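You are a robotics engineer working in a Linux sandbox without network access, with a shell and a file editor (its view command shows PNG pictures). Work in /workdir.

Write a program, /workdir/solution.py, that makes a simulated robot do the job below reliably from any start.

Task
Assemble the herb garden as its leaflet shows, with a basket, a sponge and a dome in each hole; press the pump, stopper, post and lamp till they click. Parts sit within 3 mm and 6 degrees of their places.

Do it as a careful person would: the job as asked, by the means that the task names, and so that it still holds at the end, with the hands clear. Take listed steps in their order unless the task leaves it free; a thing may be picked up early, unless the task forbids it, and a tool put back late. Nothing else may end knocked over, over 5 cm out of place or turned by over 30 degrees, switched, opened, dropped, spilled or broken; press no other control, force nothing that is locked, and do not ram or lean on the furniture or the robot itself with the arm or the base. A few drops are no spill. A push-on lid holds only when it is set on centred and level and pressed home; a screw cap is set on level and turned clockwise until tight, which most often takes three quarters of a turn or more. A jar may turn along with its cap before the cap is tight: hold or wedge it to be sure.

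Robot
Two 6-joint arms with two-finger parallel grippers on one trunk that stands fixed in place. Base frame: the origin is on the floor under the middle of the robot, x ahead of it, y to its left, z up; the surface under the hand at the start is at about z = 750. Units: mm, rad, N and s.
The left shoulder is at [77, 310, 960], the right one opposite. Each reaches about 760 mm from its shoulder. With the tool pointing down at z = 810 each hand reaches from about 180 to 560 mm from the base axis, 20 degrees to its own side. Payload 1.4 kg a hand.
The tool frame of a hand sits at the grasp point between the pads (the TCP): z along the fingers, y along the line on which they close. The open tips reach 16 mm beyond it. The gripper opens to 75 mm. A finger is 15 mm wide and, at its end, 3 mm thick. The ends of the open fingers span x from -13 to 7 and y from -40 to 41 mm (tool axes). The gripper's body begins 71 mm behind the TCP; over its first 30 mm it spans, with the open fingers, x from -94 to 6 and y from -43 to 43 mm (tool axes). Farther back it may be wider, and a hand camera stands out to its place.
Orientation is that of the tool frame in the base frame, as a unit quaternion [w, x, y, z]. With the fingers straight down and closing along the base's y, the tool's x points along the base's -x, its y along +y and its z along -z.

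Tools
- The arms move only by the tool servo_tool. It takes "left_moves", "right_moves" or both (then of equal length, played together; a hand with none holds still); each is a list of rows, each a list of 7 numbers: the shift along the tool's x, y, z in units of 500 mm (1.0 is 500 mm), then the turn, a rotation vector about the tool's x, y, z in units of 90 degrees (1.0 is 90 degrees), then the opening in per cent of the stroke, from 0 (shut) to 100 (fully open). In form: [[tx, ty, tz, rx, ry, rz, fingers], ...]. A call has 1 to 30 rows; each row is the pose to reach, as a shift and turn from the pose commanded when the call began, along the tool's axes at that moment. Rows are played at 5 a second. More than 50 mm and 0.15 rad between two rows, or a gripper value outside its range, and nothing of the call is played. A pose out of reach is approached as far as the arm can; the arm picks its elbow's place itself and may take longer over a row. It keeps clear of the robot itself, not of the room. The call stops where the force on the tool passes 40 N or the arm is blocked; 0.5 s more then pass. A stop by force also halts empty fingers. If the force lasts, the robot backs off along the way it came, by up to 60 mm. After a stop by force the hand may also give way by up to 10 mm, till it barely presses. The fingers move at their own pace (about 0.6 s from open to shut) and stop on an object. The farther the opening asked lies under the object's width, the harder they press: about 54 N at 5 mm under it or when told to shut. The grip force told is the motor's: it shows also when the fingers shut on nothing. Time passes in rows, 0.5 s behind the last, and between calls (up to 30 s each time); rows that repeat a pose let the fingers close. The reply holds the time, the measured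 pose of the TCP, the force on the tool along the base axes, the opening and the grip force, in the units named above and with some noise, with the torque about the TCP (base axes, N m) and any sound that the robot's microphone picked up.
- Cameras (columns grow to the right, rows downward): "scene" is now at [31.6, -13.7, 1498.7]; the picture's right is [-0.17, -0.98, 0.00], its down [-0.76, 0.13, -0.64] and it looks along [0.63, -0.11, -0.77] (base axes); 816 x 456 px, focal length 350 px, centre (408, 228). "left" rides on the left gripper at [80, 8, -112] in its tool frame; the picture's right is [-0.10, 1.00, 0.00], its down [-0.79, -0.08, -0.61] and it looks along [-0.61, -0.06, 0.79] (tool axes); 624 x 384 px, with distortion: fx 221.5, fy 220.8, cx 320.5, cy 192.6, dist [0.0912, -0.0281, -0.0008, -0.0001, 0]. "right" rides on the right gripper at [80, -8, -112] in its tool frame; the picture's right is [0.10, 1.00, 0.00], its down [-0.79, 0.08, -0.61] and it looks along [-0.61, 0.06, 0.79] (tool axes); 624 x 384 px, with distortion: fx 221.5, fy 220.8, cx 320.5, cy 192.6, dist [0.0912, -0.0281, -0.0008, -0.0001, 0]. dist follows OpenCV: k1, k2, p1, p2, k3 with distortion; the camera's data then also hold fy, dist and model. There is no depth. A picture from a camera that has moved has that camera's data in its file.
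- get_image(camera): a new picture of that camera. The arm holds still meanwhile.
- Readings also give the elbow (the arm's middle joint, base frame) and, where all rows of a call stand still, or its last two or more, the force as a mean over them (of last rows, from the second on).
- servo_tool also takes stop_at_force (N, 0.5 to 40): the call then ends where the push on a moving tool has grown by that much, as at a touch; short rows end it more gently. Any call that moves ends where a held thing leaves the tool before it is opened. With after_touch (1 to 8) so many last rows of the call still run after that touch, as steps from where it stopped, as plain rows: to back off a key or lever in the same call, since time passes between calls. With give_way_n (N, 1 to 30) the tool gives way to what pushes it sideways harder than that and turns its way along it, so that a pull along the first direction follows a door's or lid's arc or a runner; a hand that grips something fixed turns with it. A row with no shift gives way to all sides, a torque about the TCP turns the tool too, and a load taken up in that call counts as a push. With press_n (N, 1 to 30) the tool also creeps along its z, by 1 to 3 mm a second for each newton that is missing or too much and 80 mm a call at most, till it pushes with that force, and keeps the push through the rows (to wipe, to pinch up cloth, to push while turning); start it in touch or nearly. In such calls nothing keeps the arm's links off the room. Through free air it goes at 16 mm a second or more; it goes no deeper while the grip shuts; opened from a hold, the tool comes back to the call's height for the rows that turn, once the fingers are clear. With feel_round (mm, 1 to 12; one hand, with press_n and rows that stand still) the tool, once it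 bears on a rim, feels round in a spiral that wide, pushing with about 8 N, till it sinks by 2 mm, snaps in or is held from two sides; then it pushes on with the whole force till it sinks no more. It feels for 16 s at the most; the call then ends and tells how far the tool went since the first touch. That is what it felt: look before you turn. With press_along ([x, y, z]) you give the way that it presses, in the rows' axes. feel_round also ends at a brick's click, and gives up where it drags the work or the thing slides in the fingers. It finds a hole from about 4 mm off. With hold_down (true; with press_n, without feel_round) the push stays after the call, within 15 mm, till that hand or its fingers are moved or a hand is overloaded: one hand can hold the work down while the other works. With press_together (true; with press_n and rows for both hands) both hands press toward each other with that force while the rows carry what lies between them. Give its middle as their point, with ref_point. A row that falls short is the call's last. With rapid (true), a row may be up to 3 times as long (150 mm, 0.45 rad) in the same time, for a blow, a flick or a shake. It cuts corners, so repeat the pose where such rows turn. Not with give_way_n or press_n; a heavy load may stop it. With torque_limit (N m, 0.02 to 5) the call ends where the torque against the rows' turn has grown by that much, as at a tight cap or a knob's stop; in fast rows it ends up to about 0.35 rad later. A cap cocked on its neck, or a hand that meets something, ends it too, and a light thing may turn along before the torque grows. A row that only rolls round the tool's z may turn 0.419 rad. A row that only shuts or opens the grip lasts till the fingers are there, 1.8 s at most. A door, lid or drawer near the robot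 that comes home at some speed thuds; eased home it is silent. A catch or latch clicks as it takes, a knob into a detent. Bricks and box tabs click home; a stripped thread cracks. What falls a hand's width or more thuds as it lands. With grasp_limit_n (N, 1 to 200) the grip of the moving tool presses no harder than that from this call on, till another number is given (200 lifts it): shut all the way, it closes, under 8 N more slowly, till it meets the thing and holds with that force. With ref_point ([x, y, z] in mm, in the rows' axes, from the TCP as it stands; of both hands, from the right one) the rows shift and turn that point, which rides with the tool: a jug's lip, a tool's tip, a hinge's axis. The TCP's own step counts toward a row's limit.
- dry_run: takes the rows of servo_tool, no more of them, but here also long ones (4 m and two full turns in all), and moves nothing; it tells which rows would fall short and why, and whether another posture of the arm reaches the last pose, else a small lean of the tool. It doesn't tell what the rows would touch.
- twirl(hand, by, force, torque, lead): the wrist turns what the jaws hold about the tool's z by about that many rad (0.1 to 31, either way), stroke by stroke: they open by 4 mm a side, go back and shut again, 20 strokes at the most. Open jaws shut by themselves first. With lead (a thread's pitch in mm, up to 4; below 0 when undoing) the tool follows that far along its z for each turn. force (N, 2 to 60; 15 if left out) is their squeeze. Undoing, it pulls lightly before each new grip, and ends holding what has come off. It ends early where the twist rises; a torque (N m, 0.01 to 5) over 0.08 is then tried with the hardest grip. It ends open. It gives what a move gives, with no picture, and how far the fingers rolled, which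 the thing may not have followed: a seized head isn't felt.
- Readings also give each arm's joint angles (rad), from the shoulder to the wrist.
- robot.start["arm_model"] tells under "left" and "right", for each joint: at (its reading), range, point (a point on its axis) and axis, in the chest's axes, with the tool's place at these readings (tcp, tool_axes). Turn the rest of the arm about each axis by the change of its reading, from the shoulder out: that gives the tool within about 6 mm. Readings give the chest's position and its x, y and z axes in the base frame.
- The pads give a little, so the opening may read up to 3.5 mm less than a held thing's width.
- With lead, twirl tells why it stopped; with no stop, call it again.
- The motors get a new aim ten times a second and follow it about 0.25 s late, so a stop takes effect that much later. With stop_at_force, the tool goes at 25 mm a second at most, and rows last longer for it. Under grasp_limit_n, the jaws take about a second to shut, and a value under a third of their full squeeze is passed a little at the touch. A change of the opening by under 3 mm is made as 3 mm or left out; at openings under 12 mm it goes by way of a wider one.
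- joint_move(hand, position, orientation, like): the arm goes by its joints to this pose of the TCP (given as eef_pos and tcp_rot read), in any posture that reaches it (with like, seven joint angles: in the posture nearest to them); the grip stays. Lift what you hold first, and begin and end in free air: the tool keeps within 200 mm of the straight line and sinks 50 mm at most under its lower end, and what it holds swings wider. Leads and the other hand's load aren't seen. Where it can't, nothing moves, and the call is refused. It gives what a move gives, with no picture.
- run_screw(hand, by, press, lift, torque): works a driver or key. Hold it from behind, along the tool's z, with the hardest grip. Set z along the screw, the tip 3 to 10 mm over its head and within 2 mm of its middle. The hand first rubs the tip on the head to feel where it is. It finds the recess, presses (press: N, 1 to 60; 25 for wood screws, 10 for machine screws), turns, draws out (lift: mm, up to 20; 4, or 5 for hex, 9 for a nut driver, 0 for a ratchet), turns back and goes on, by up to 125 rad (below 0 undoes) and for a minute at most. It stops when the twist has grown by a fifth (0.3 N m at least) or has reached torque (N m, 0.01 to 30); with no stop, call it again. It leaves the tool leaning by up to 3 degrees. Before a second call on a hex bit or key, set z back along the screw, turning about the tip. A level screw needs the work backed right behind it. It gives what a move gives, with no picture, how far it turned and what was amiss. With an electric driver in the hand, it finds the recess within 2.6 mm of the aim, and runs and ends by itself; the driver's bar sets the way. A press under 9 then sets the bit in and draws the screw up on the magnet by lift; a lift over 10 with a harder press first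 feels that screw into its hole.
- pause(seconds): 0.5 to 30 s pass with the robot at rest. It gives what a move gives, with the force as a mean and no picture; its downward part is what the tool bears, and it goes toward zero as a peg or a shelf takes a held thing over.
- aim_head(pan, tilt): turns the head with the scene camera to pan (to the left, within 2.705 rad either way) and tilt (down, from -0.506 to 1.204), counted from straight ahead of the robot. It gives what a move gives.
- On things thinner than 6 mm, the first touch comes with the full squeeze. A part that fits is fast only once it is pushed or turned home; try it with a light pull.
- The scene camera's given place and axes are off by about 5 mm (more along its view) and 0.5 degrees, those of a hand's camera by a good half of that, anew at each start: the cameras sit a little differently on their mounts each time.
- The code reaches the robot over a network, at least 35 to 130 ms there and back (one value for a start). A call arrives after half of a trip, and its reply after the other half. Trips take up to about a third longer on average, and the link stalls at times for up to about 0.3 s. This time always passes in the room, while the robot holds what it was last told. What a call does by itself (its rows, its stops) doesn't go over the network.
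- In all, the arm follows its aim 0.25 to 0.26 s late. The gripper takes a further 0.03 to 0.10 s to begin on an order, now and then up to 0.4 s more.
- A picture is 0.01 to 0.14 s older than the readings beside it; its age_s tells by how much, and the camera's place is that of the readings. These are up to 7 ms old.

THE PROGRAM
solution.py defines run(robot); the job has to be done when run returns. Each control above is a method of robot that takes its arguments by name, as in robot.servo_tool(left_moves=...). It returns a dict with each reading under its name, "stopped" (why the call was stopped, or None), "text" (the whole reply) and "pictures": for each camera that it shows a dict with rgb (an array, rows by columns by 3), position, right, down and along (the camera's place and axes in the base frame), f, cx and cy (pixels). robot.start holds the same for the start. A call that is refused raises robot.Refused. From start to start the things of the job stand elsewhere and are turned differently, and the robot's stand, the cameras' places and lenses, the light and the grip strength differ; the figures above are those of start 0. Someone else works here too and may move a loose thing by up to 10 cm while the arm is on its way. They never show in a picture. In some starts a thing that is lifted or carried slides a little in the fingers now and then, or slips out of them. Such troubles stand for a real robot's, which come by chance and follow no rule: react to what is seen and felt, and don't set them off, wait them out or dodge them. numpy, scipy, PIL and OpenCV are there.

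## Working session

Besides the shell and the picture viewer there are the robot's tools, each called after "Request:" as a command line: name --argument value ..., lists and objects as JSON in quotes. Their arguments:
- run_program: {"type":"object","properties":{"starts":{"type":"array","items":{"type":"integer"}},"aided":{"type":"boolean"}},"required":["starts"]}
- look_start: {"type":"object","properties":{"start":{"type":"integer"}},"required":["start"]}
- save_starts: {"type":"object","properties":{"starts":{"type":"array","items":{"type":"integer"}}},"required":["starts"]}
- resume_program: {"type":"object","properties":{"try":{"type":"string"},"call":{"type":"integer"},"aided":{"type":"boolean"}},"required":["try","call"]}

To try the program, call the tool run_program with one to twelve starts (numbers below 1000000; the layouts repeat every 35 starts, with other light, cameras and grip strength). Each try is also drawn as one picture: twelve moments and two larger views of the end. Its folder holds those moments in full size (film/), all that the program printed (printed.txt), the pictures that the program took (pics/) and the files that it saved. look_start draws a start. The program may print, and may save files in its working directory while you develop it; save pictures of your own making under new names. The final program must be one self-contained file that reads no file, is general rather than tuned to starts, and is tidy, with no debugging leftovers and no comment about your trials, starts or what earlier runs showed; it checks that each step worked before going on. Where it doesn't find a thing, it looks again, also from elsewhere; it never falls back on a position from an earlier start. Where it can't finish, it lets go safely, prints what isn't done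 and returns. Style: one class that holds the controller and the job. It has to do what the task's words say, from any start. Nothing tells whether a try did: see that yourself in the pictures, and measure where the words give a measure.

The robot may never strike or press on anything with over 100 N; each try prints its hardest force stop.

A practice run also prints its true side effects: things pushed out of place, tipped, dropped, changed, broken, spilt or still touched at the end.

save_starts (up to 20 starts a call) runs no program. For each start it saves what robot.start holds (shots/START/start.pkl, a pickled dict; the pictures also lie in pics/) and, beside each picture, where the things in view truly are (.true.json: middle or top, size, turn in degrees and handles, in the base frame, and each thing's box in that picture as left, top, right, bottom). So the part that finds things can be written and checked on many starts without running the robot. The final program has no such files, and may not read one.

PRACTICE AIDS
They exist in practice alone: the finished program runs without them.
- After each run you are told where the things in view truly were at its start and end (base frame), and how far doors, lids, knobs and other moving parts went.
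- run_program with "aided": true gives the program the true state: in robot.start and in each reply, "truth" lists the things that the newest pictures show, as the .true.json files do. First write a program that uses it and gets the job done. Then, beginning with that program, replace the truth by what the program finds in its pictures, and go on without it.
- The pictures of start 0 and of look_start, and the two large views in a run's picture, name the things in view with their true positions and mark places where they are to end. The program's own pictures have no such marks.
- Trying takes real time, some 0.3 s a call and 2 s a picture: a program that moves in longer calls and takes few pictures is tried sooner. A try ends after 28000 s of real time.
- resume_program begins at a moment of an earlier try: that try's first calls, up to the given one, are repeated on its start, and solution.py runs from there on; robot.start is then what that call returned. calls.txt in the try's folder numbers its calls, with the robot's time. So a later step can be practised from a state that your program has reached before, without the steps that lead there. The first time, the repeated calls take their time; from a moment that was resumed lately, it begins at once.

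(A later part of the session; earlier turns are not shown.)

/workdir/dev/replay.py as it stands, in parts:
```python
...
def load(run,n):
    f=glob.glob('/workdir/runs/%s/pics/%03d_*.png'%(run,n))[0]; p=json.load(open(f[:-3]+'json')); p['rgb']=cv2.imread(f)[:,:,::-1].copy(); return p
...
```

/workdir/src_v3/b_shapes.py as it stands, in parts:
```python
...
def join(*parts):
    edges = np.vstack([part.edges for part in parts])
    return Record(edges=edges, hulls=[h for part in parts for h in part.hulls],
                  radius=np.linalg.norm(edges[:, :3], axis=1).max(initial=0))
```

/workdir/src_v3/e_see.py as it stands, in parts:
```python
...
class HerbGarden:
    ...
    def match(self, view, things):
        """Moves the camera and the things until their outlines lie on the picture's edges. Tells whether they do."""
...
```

View /workdir/dev/m1.png

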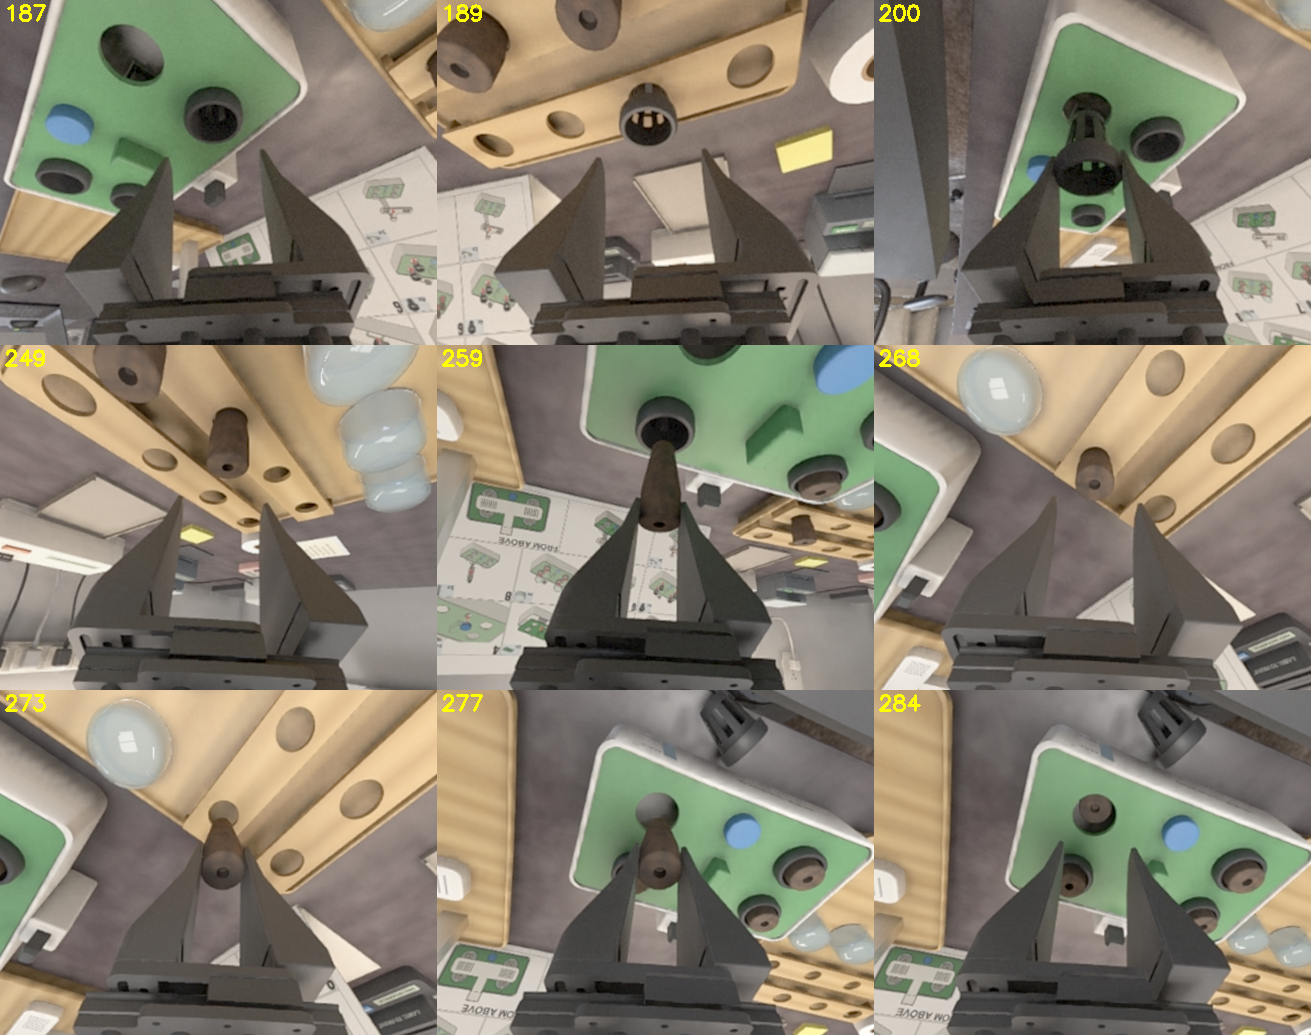

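View /workdir/dev/m.png

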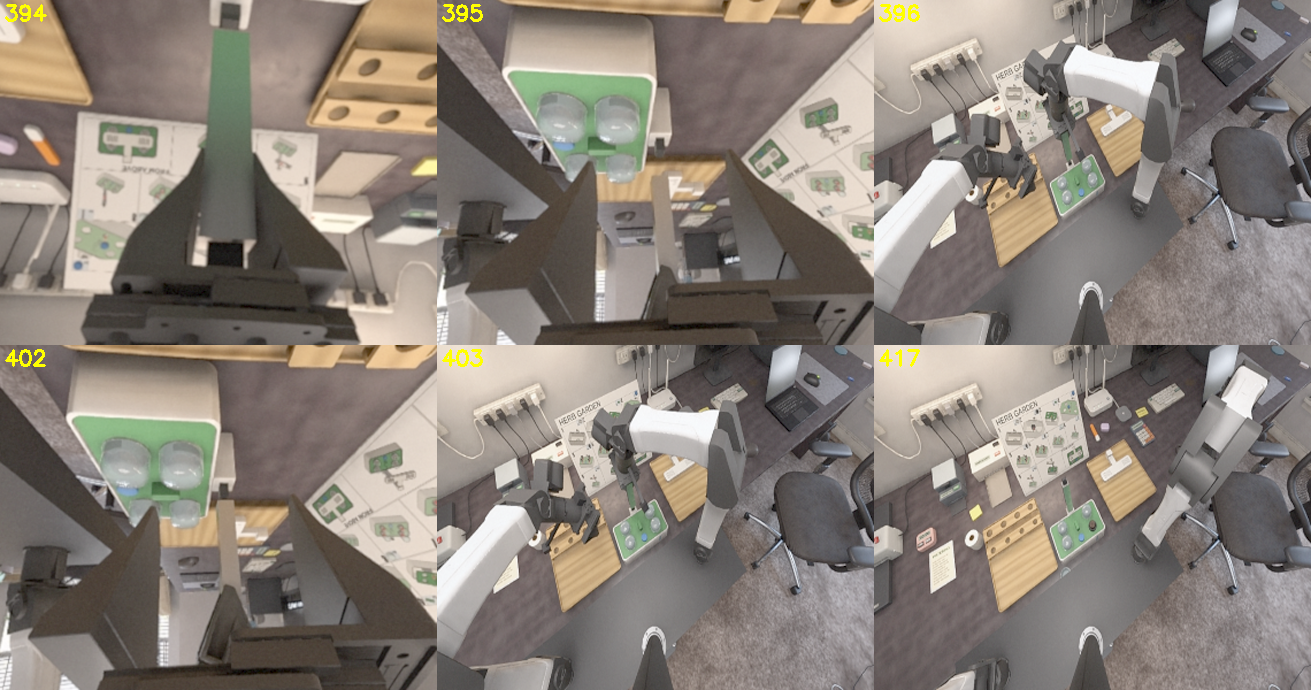

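```bash
cd /workdir/dev; cat > hop.py <<'EOF'
# hops of seated baskets: what the hands did in that call, and the basket's state before
import pickle,glob,sys,re,numpy as np
rows=[];ev=[]
for d in sorted(sum([glob.glob('/workdir/runs/'+a+'*') for a in ('018','019','021','022','023','024','030')],[])):
    try: st,log=pickle.load(open(d+'/log.pkl','rb'))
    except Exception: continue
    notes={}
    for l in open(d+'/dev.txt'):
        m=re.match(r' *(\d+) +(\w+( -?\d+)?)( \w+)?',l)
        if m: notes.setdefault(int(m[1]),[]).append(m[2]+(m[4] if m[2] in('PLAN','PRESS') else ''))
    kind=lambda x:x['name'].split()[-1]; prev=None; hands=None; t0=0; job=''
    for i,(n,k,c) in enumerate(log):
        for w in notes.get(i,[]):
            if w.startswith(('PLAN','PRESS')): job=w
        t=c.get('truth'); old=hands
        if 'left_eef_pos' in c: hands=[np.array(c['left_eef_pos']),np.array(c['right_eef_pos'])]
        now=c.get('time_s',t0); dt,t0=now-t0,now
        if not t: continue
        if prev:
            deck=[x for x in prev if kind(x)=='deck']; new=[x for x in t if kind(x)=='deck']
            if deck and new and abs(deck[0]['yaw']-new[0]['yaw'])<2 and old:
                deck=deck[0]; same=[y for y in t if kind(y)=='basket']; a=np.radians(deck['yaw']); R=np.array([[np.cos(a),np.sin(a)],[-np.sin(a),np.cos(a)]])
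                for x in prev:
                    if kind(x)!='basket' or abs(x['centre'][2]-811)>1 or x['tilt']>1 or len(same)<4: continue
                    near=min(np.linalg.norm((h-x['centre'])[:2])+max(0,h[2]-900) for h in hands+old)
                    if near<35: continue
                    y=min(same,key=lambda y:np.linalg.norm(np.subtract(y['centre'],x['centre']))); m=np.linalg.norm(np.subtract(y['centre'],x['centre'])-np.subtract(new[0]['centre'],deck['centre']))
                    turn=abs((y['yaw']-x['yaw']+180)%360-180); p=R@np.subtract(x['centre'],deck['centre'])[:2]
                    on=min(np.linalg.norm((h-deck['centre'])[:2]) if h[2]<1010 else 999 for h in hands)<125
                    hop=turn>4 or m>4
                    rows.append((hop,on,dt,(x['yaw']-deck['yaw'])%360,*(np.abs(p)-(66,29)),*np.sign(p)))
                    if hop: ev.append('%s %s %3d %-14s %-12s over %d z%4.0f dt %.1f turn %3d move %2.0f yaw %4d off %s hole %s'%(d[14:17],d[-3:],i+1,job,','.join(notes.get(i+1,[]))[:12],on,min(h[2] for h in hands),dt,turn,m,x['yaw']-deck['yaw'],(np.abs(p)-(66,29)).round(),np.sign(p).astype(int)))
        prev=t
print('\n'.join(ev)); r=np.array(rows,float); pickle.dump(r,open('hop.pkl','wb'))
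for on in (0,1): s=r[r[:,1]==on]; print('hand over',on,'basket-seconds %.0f'%s[:,2].sum(),'hops',s[:,0].sum())
EOF
timeout 550 python3 hop.py
```

```text
018 105 224 PLAN sponge    in 10        over 1 z 891 dt 1.6 turn   8 move  2 yaw  -43 off [1. 0.] hole [ 1 -1]
018 109 287 PLAN dome      in 1         over 1 z 846 dt 1.9 turn  16 move  2 yaw   51 off [1. 1.] hole [ 1 -1]
019 123 201 PLAN sponge    in 10        over 1 z 859 dt 1.4 turn  10 move  1 yaw  -46 off [1. 1.] hole [-1 -1]
019 123 201 PLAN sponge    in 10        over 1 z 859 dt 1.4 turn  31 move 34 yaw  -29 off [-1. -0.] hole [1 1]
019 128 263 PLAN sponge                 over 1 z 861 dt 1.0 turn   5 move  0 yaw  223 off [1. 0.] hole [-1 -1]
019 128 263 PLAN sponge                 over 1 z 861 dt 1.0 turn  10 move  1 yaw  -30 off [-0. -0.] hole [ 1 -1]
022 141 163 PLAN basket                 over 1 z 845 dt 1.3 turn  30 move  2 yaw  -41 off [-0. -0.] hole [ 1 -1]
022 141 163 PLAN basket                 over 1 z 845 dt 1.3 turn  12 move  2 yaw  -27 off [-1.  0.] hole [1 1]
022 146 212 PLAN sponge                 over 1 z 866 dt 1.2 turn   8 move  0 yaw  -31 off [0. 1.] hole [ 1 -1]
022 146 212 PLAN sponge                 over 1 z 866 dt 1.2 turn   7 move  1 yaw  -30 off [ 0. -1.] hole [1 1]
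023 151 236 PLAN sponge                 over 1 z 871 dt 1.2 turn  26 move  1 yaw  -31 off [-1.  1.] hole [ 1 -1]
023 153 183 PLAN basket                 over 1 z 841 dt 1.2 turn  15 move  1 yaw  -60 off [ 1. -1.] hole [ 1 -1]
023 153 183 PLAN basket                 over 1 z 841 dt 1.2 turn  22 move  1 yaw  -14 off [1. 1.] hole [1 1]
023 156 358 PRESS post     HEARD,press  over 0 z1006 dt 1.4 turn  15 move  1 yaw  -46 off [ 1. -0.] hole [-1 -1]
024 159 362 PLAN post                   over 1 z 953 dt 1.1 turn  48 move  1 yaw  -31 off [ 1. -0.] hole [1 1]
024 162 483 PLAN dome                   over 1 z 868 dt 1.4 turn   8 move  8 yaw  198 off [1. 1.] hole [-1 -1]
030 217 178 PLAN basket                 over 1 z 857 dt 1.3 turn  15 move  2 yaw  -59 off [-1.  0.] hole [-1  1]
030 217 178 PLAN basket                 over 1 z 857 dt 1.3 turn  16 move  1 yaw  -45 off [ 0. -0.] hole [-1 -1]
030 217 179 PLAN basket                 over 1 z 858 dt 1.2 turn   8 move  2 yaw  -45 off [-0. -1.] hole [-1  1]
030 217 238 PLAN sponge                 over 1 z 900 dt 1.5 turn  47 move  0 yaw  -46 off [0. 0.] hole [ 1 -1]
030 218 136 PLAN basket                 over 1 z 849 dt 1.2 turn  88 move  1 yaw  -16 off [ 0. -2.] hole [1 1]
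030 221 147 PLAN basket                 over 1 z 855 dt 1.2 turn   5 move  1 yaw  -16 off [-1. -0.] hole [1 1]
030 222 305 PLAN dome                   over 1 z 850 dt 3.0 turn  12 move  3 yaw  -46 off [0. 1.] hole [-1  1]
030 222 305 PLAN dome                   over 1 z 850 dt 3.0 turn  16 move  1 yaw   44 off [-1.  1.] hole [ 1 -1]
hand over 0 basket-seconds 76660 hops 1.0
hand over 1 basket-seconds 67516 hops 23.0
```

```bash
cd /workdir/dev; cat > hop2.py <<'EOF'
import pickle,glob,numpy as np
E=[('018','105',224),('018','109',287),('019','123',201),('019','128',263),('022','141',163),('022','146',212),('023','151',236),('023','153',183),('024','159',362),('024','162',310),('030','217',178),('030','217',238),('030','218',136),('030','221',147),('030','222',305)]
kind=lambda x:x['name'].split()[-1]
for r,s,n in E:
    st,log=pickle.load(open('/workdir/runs/%s_start%s/log.pkl'%(r,s),'rb')); print(r,s)
    for i in range(n-2,n+1):
        name,k,c=log[i]
        if name!='servo_tool': print('   ',i+1,name); continue
        arm='left' if 'left_moves' in k else 'right'; rows=np.array(k[arm+'_moves']); p=np.array(c[arm+'_eef_pos'])
        t=[x for x in c.get('truth') or [] if kind(x) in('basket','sponge','dome','post')]; h=sorted(t,key=lambda x:np.linalg.norm((p-x['centre'])*(1,1,.3)))[:1]
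        print('  ','*' if i+1==n else ' ',i+1,'rows %2d last %4.1fmm grip %3.0f'%(len(rows),500*np.linalg.norm(rows[-1,:3]),rows[-1,6]*.75),'op %.1f gf %.1f'%(c[arm+'_opening'],c[arm+'_finger_force']),p.round(1),'F',np.round(c[arm+'_force']),[(kind(x)[:2],x['centre'][2],x['tilt']) for x in h],c.get('heard',''))
EOF
python3 hop2.py
```

```text
018 105
     223 rows  3 last 14.0mm grip   0 op 23.4 gf 4.0 [ 397.9 -197.7  904.5] F [  7. -10.   2.] [('sp', 860.0, 15)] 
   * 224 rows  5 last 26.5mm grip   0 op 23.4 gf 4.7 [ 400.4 -205.8  891.4] F [ 3. -5.  2.] [('sp', 854.0, 36)] 
     225 rows  4 last 35.9mm grip   0 op 23.4 gf 5.1 [ 395.7 -195.2  920.6] F [-8. 11. -3.] [('sp', 885.0, 39)] 
018 109
    286 get_image
   * 287 rows  4 last 26.3mm grip   0 op 46.8 gf 8.3 [ 294.4 -148.9  845.8] F [-0.  1.  3.] [('do', 842.0, 2)] 
     288 rows  3 last  6.2mm grip   0 op 46.8 gf 8.3 [ 294.3 -148.1  846.3] F [-1. -0. -1.] [('do', 842.0, 2)] 
019 123
     200 rows  3 last 26.8mm grip   0 op 23.4 gf 4.6 [355.8 -55.5 883.7] F [-4.  6. -0.] [('sp', 853.0, 1)] 
   * 201 rows  4 last 25.9mm grip   0 op 23.4 gf 4.4 [355.1 -56.5 859. ] F [-0.  1.  2.] [('sp', 828.0, 1)] 
     202 rows  3 last  8.0mm grip   0 op 23.7 gf 4.9 [356.  -56.5 859.8] F [ 2. -0.  1.] [('sp', 828.0, 2)] 
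019 128
     262 rows  3 last  4.3mm grip   0 op 21.4 gf 9.1 [ 296.1 -131.1  857.3] F [-3. -1. -0.] [('sp', 826.0, 0)] 
   * 263 rows  2 last  0.0mm grip  36 op 36.5 gf 0.2 [ 299.3 -127.9  861.4] F [-0. -1.  1.] [('sp', 818.0, 0)] 
     264 rows  6 last 49.7mm grip  36 op 36.5 gf 0.0 [ 300.6 -127.9  903. ] F [ 4.  2. -1.] [('sp', 818.0, 0)] 
022 141
     162 rows  3 last 12.9mm grip   0 op 39.3 gf 6.0 [ 383.4 -100.4  845.4] F [ 2. -3.  0.] [('ba', 819.0, 1)] 
   * 163 rows  2 last  0.0mm grip  54 op 54.1 gf 0.1 [ 383.  -100.6  845.1] F [-2.  2. -1.] [('ba', 811.0, 0)] 
     164 rows  6 last 51.4mm grip  54 op 54.1 gf 0.0 [ 383.2 -100.1  884.4] F [-0.  1. -3.] [('ba', 811.0, 0)] 
022 146
     211 rows  3 last 11.8mm grip   0 op 23.5 gf 4.9 [ 352.4 -106.5  866.5] F [ 3. -5.  0.] [('sp', 831.0, 1)] 
   * 212 rows  2 last  0.0mm grip  38 op 38.6 gf 0.0 [ 351.5 -105.9  865.8] F [-1.  1. -1.] [('sp', 818.0, 0)] 
     213 rows  6 last 49.7mm grip  38 op 38.6 gf 0.0 [ 351.2 -106.   905.3] F [ 3. -2. -3.] [('sp', 818.0, 0)] 
023 151
     235 rows  3 last  7.1mm grip   0 op 22.9 gf 8.1 [ 409.9 -234.9  871. ] F [-1. -2. -1.] [('sp', 832.0, 1)] 
   * 236 rows  2 last  0.0mm grip  38 op 37.8 gf 0.0 [ 410.5 -234.5  871.4] F [ 1.  1. -0.] [('sp', 818.0, 1)] 
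     237 rows  5 last 47.1mm grip  38 op 37.8 gf 0.0 [ 411.  -234.9  911.1] F [ 1.  0. -3.] [('sp', 818.0, 0)] 
023 153
     182 rows  3 last 12.4mm grip   0 op 38.8 gf 11.5 [261.2 -43.6 841.1] F [-0.  2. -0.] [('ba', 818.0, 1)] 
   * 183 rows  2 last  0.0mm grip  54 op 53.6 gf 0.0 [260.5 -43.1 841.4] F [-1.  1. -1.] [('ba', 811.0, 0)] 
     184 rows  5 last 48.1mm grip  54 op 53.6 gf 0.0 [261.1 -42.  881.6] F [ 1.  1. -3.] [('ba', 811.0, 0)] 
024 159
     361 rows  3 last  1.2mm grip   0 op 26.5 gf 55.7 [ 357.1 -114.3  952.8] F [-2. -1. -3.] [('po', 916.0, 0)] 
   * 362 rows  2 last  0.0mm grip  42 op 41.4 gf 0.0 [ 357.4 -114.7  952.9] F [-0.  0. -0.] [('po', 916.0, 0)] 
     363 rows 10 last 86.1mm grip  42 op 41.4 gf 0.0 [ 357.1 -113.1 1040.7] F [-3. -3. -3.] [] thud, thud
024 162
    309 get_image
   * 310 rows  3 last 25.2mm grip   0 op 47.2 gf 7.8 [ 251.8 -132.3  848. ] F [ 0. -1.  2.] [('do', 851.0, 3)] 
     311 rows 12 last  5.4mm grip   0 op 47.2 gf 6.8 [ 251.9 -133.7  846.1] F [-0. -1. -1.] [('do', 849.0, 3)] thud, thud
030 217
     177 rows  4 last 24.0mm grip   0 op 38.6 gf 13.2 [ 354.1 -101.   849.5] F [ 3. -3.  3.] [('ba', 815.0, 1)] 
   * 178 rows  3 last 10.7mm grip   0 op 38.6 gf 12.7 [354.9 -98.9 857.1] F [ 3. -2.  2.] [('ba', 822.0, 0)] 
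     179 rows  2 last  0.0mm grip  54 op 53.4 gf 0.1 [ 356.7 -101.4  857.5] F [ 1. -1.  1.] [('ba', 811.0, 0)] 
030 217
     237 rows  2 last  0.0mm grip  38 op 38.2 gf 0.0 [294.6  32.5 860.1] F [-1.  2. -0.] [('sp', 818.0, 1)] 
   * 238 rows  5 last 46.4mm grip  38 op 38.2 gf 0.1 [294.   33.4 899.6] F [-1.  1. -4.] [('sp', 818.0, 0)] 
    239 get_image
030 218
     135 rows  3 last 12.2mm grip   0 op 38.4 gf 13.7 [ 252.7 -180.9  848.2] F [-0.  1. -2.] [('ba', 817.0, 1)] 
   * 136 rows  2 last  0.0mm grip  53 op 53.4 gf 0.0 [ 253.2 -181.9  848.7] F [ 0. -2.  0.] [('ba', 811.0, 0)] 
     137 rows  5 last 49.4mm grip  53 op 53.4 gf 0.0 [ 254.1 -182.3  887.7] F [-0.  1. -2.] [('ba', 811.0, 0)] 
030 221
     146 rows  3 last 14.1mm grip   0 op 38.4 gf 12.5 [ 355.1 -242.7  855.7] F [ 2. -4. -0.] [('ba', 818.0, 1)] 
   * 147 rows  2 last  0.0mm grip  54 op 53.4 gf 0.0 [ 354.  -243.   855.3] F [ 0.  1. -0.] [('ba', 811.0, 0)] 
     148 rows  6 last 50.3mm grip  54 op 53.4 gf 0.0 [ 354.5 -242.9  891.7] F [-0.  0. -3.] [('ba', 811.0, 0)] 
030 222
     304 rows 12 last  5.7mm grip   0 op 46.9 gf 5.4 [ 294.7 -158.9  849.8] F [1. 0. 0.] [('do', 844.0, 9)] 
   * 305 rows 12 last  1.4mm grip   0 op 47.3 gf 7.2 [ 293.6 -158.7  849.9] F [-1. -0.  0.] [('do', 846.0, 5)] 
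     306 rows 12 last  0.9mm grip   0 op 46.9 gf 5.0 [ 291.7 -160.4  847.3] F [1. 1. 0.] [('do', 843.0, 1)] 
```

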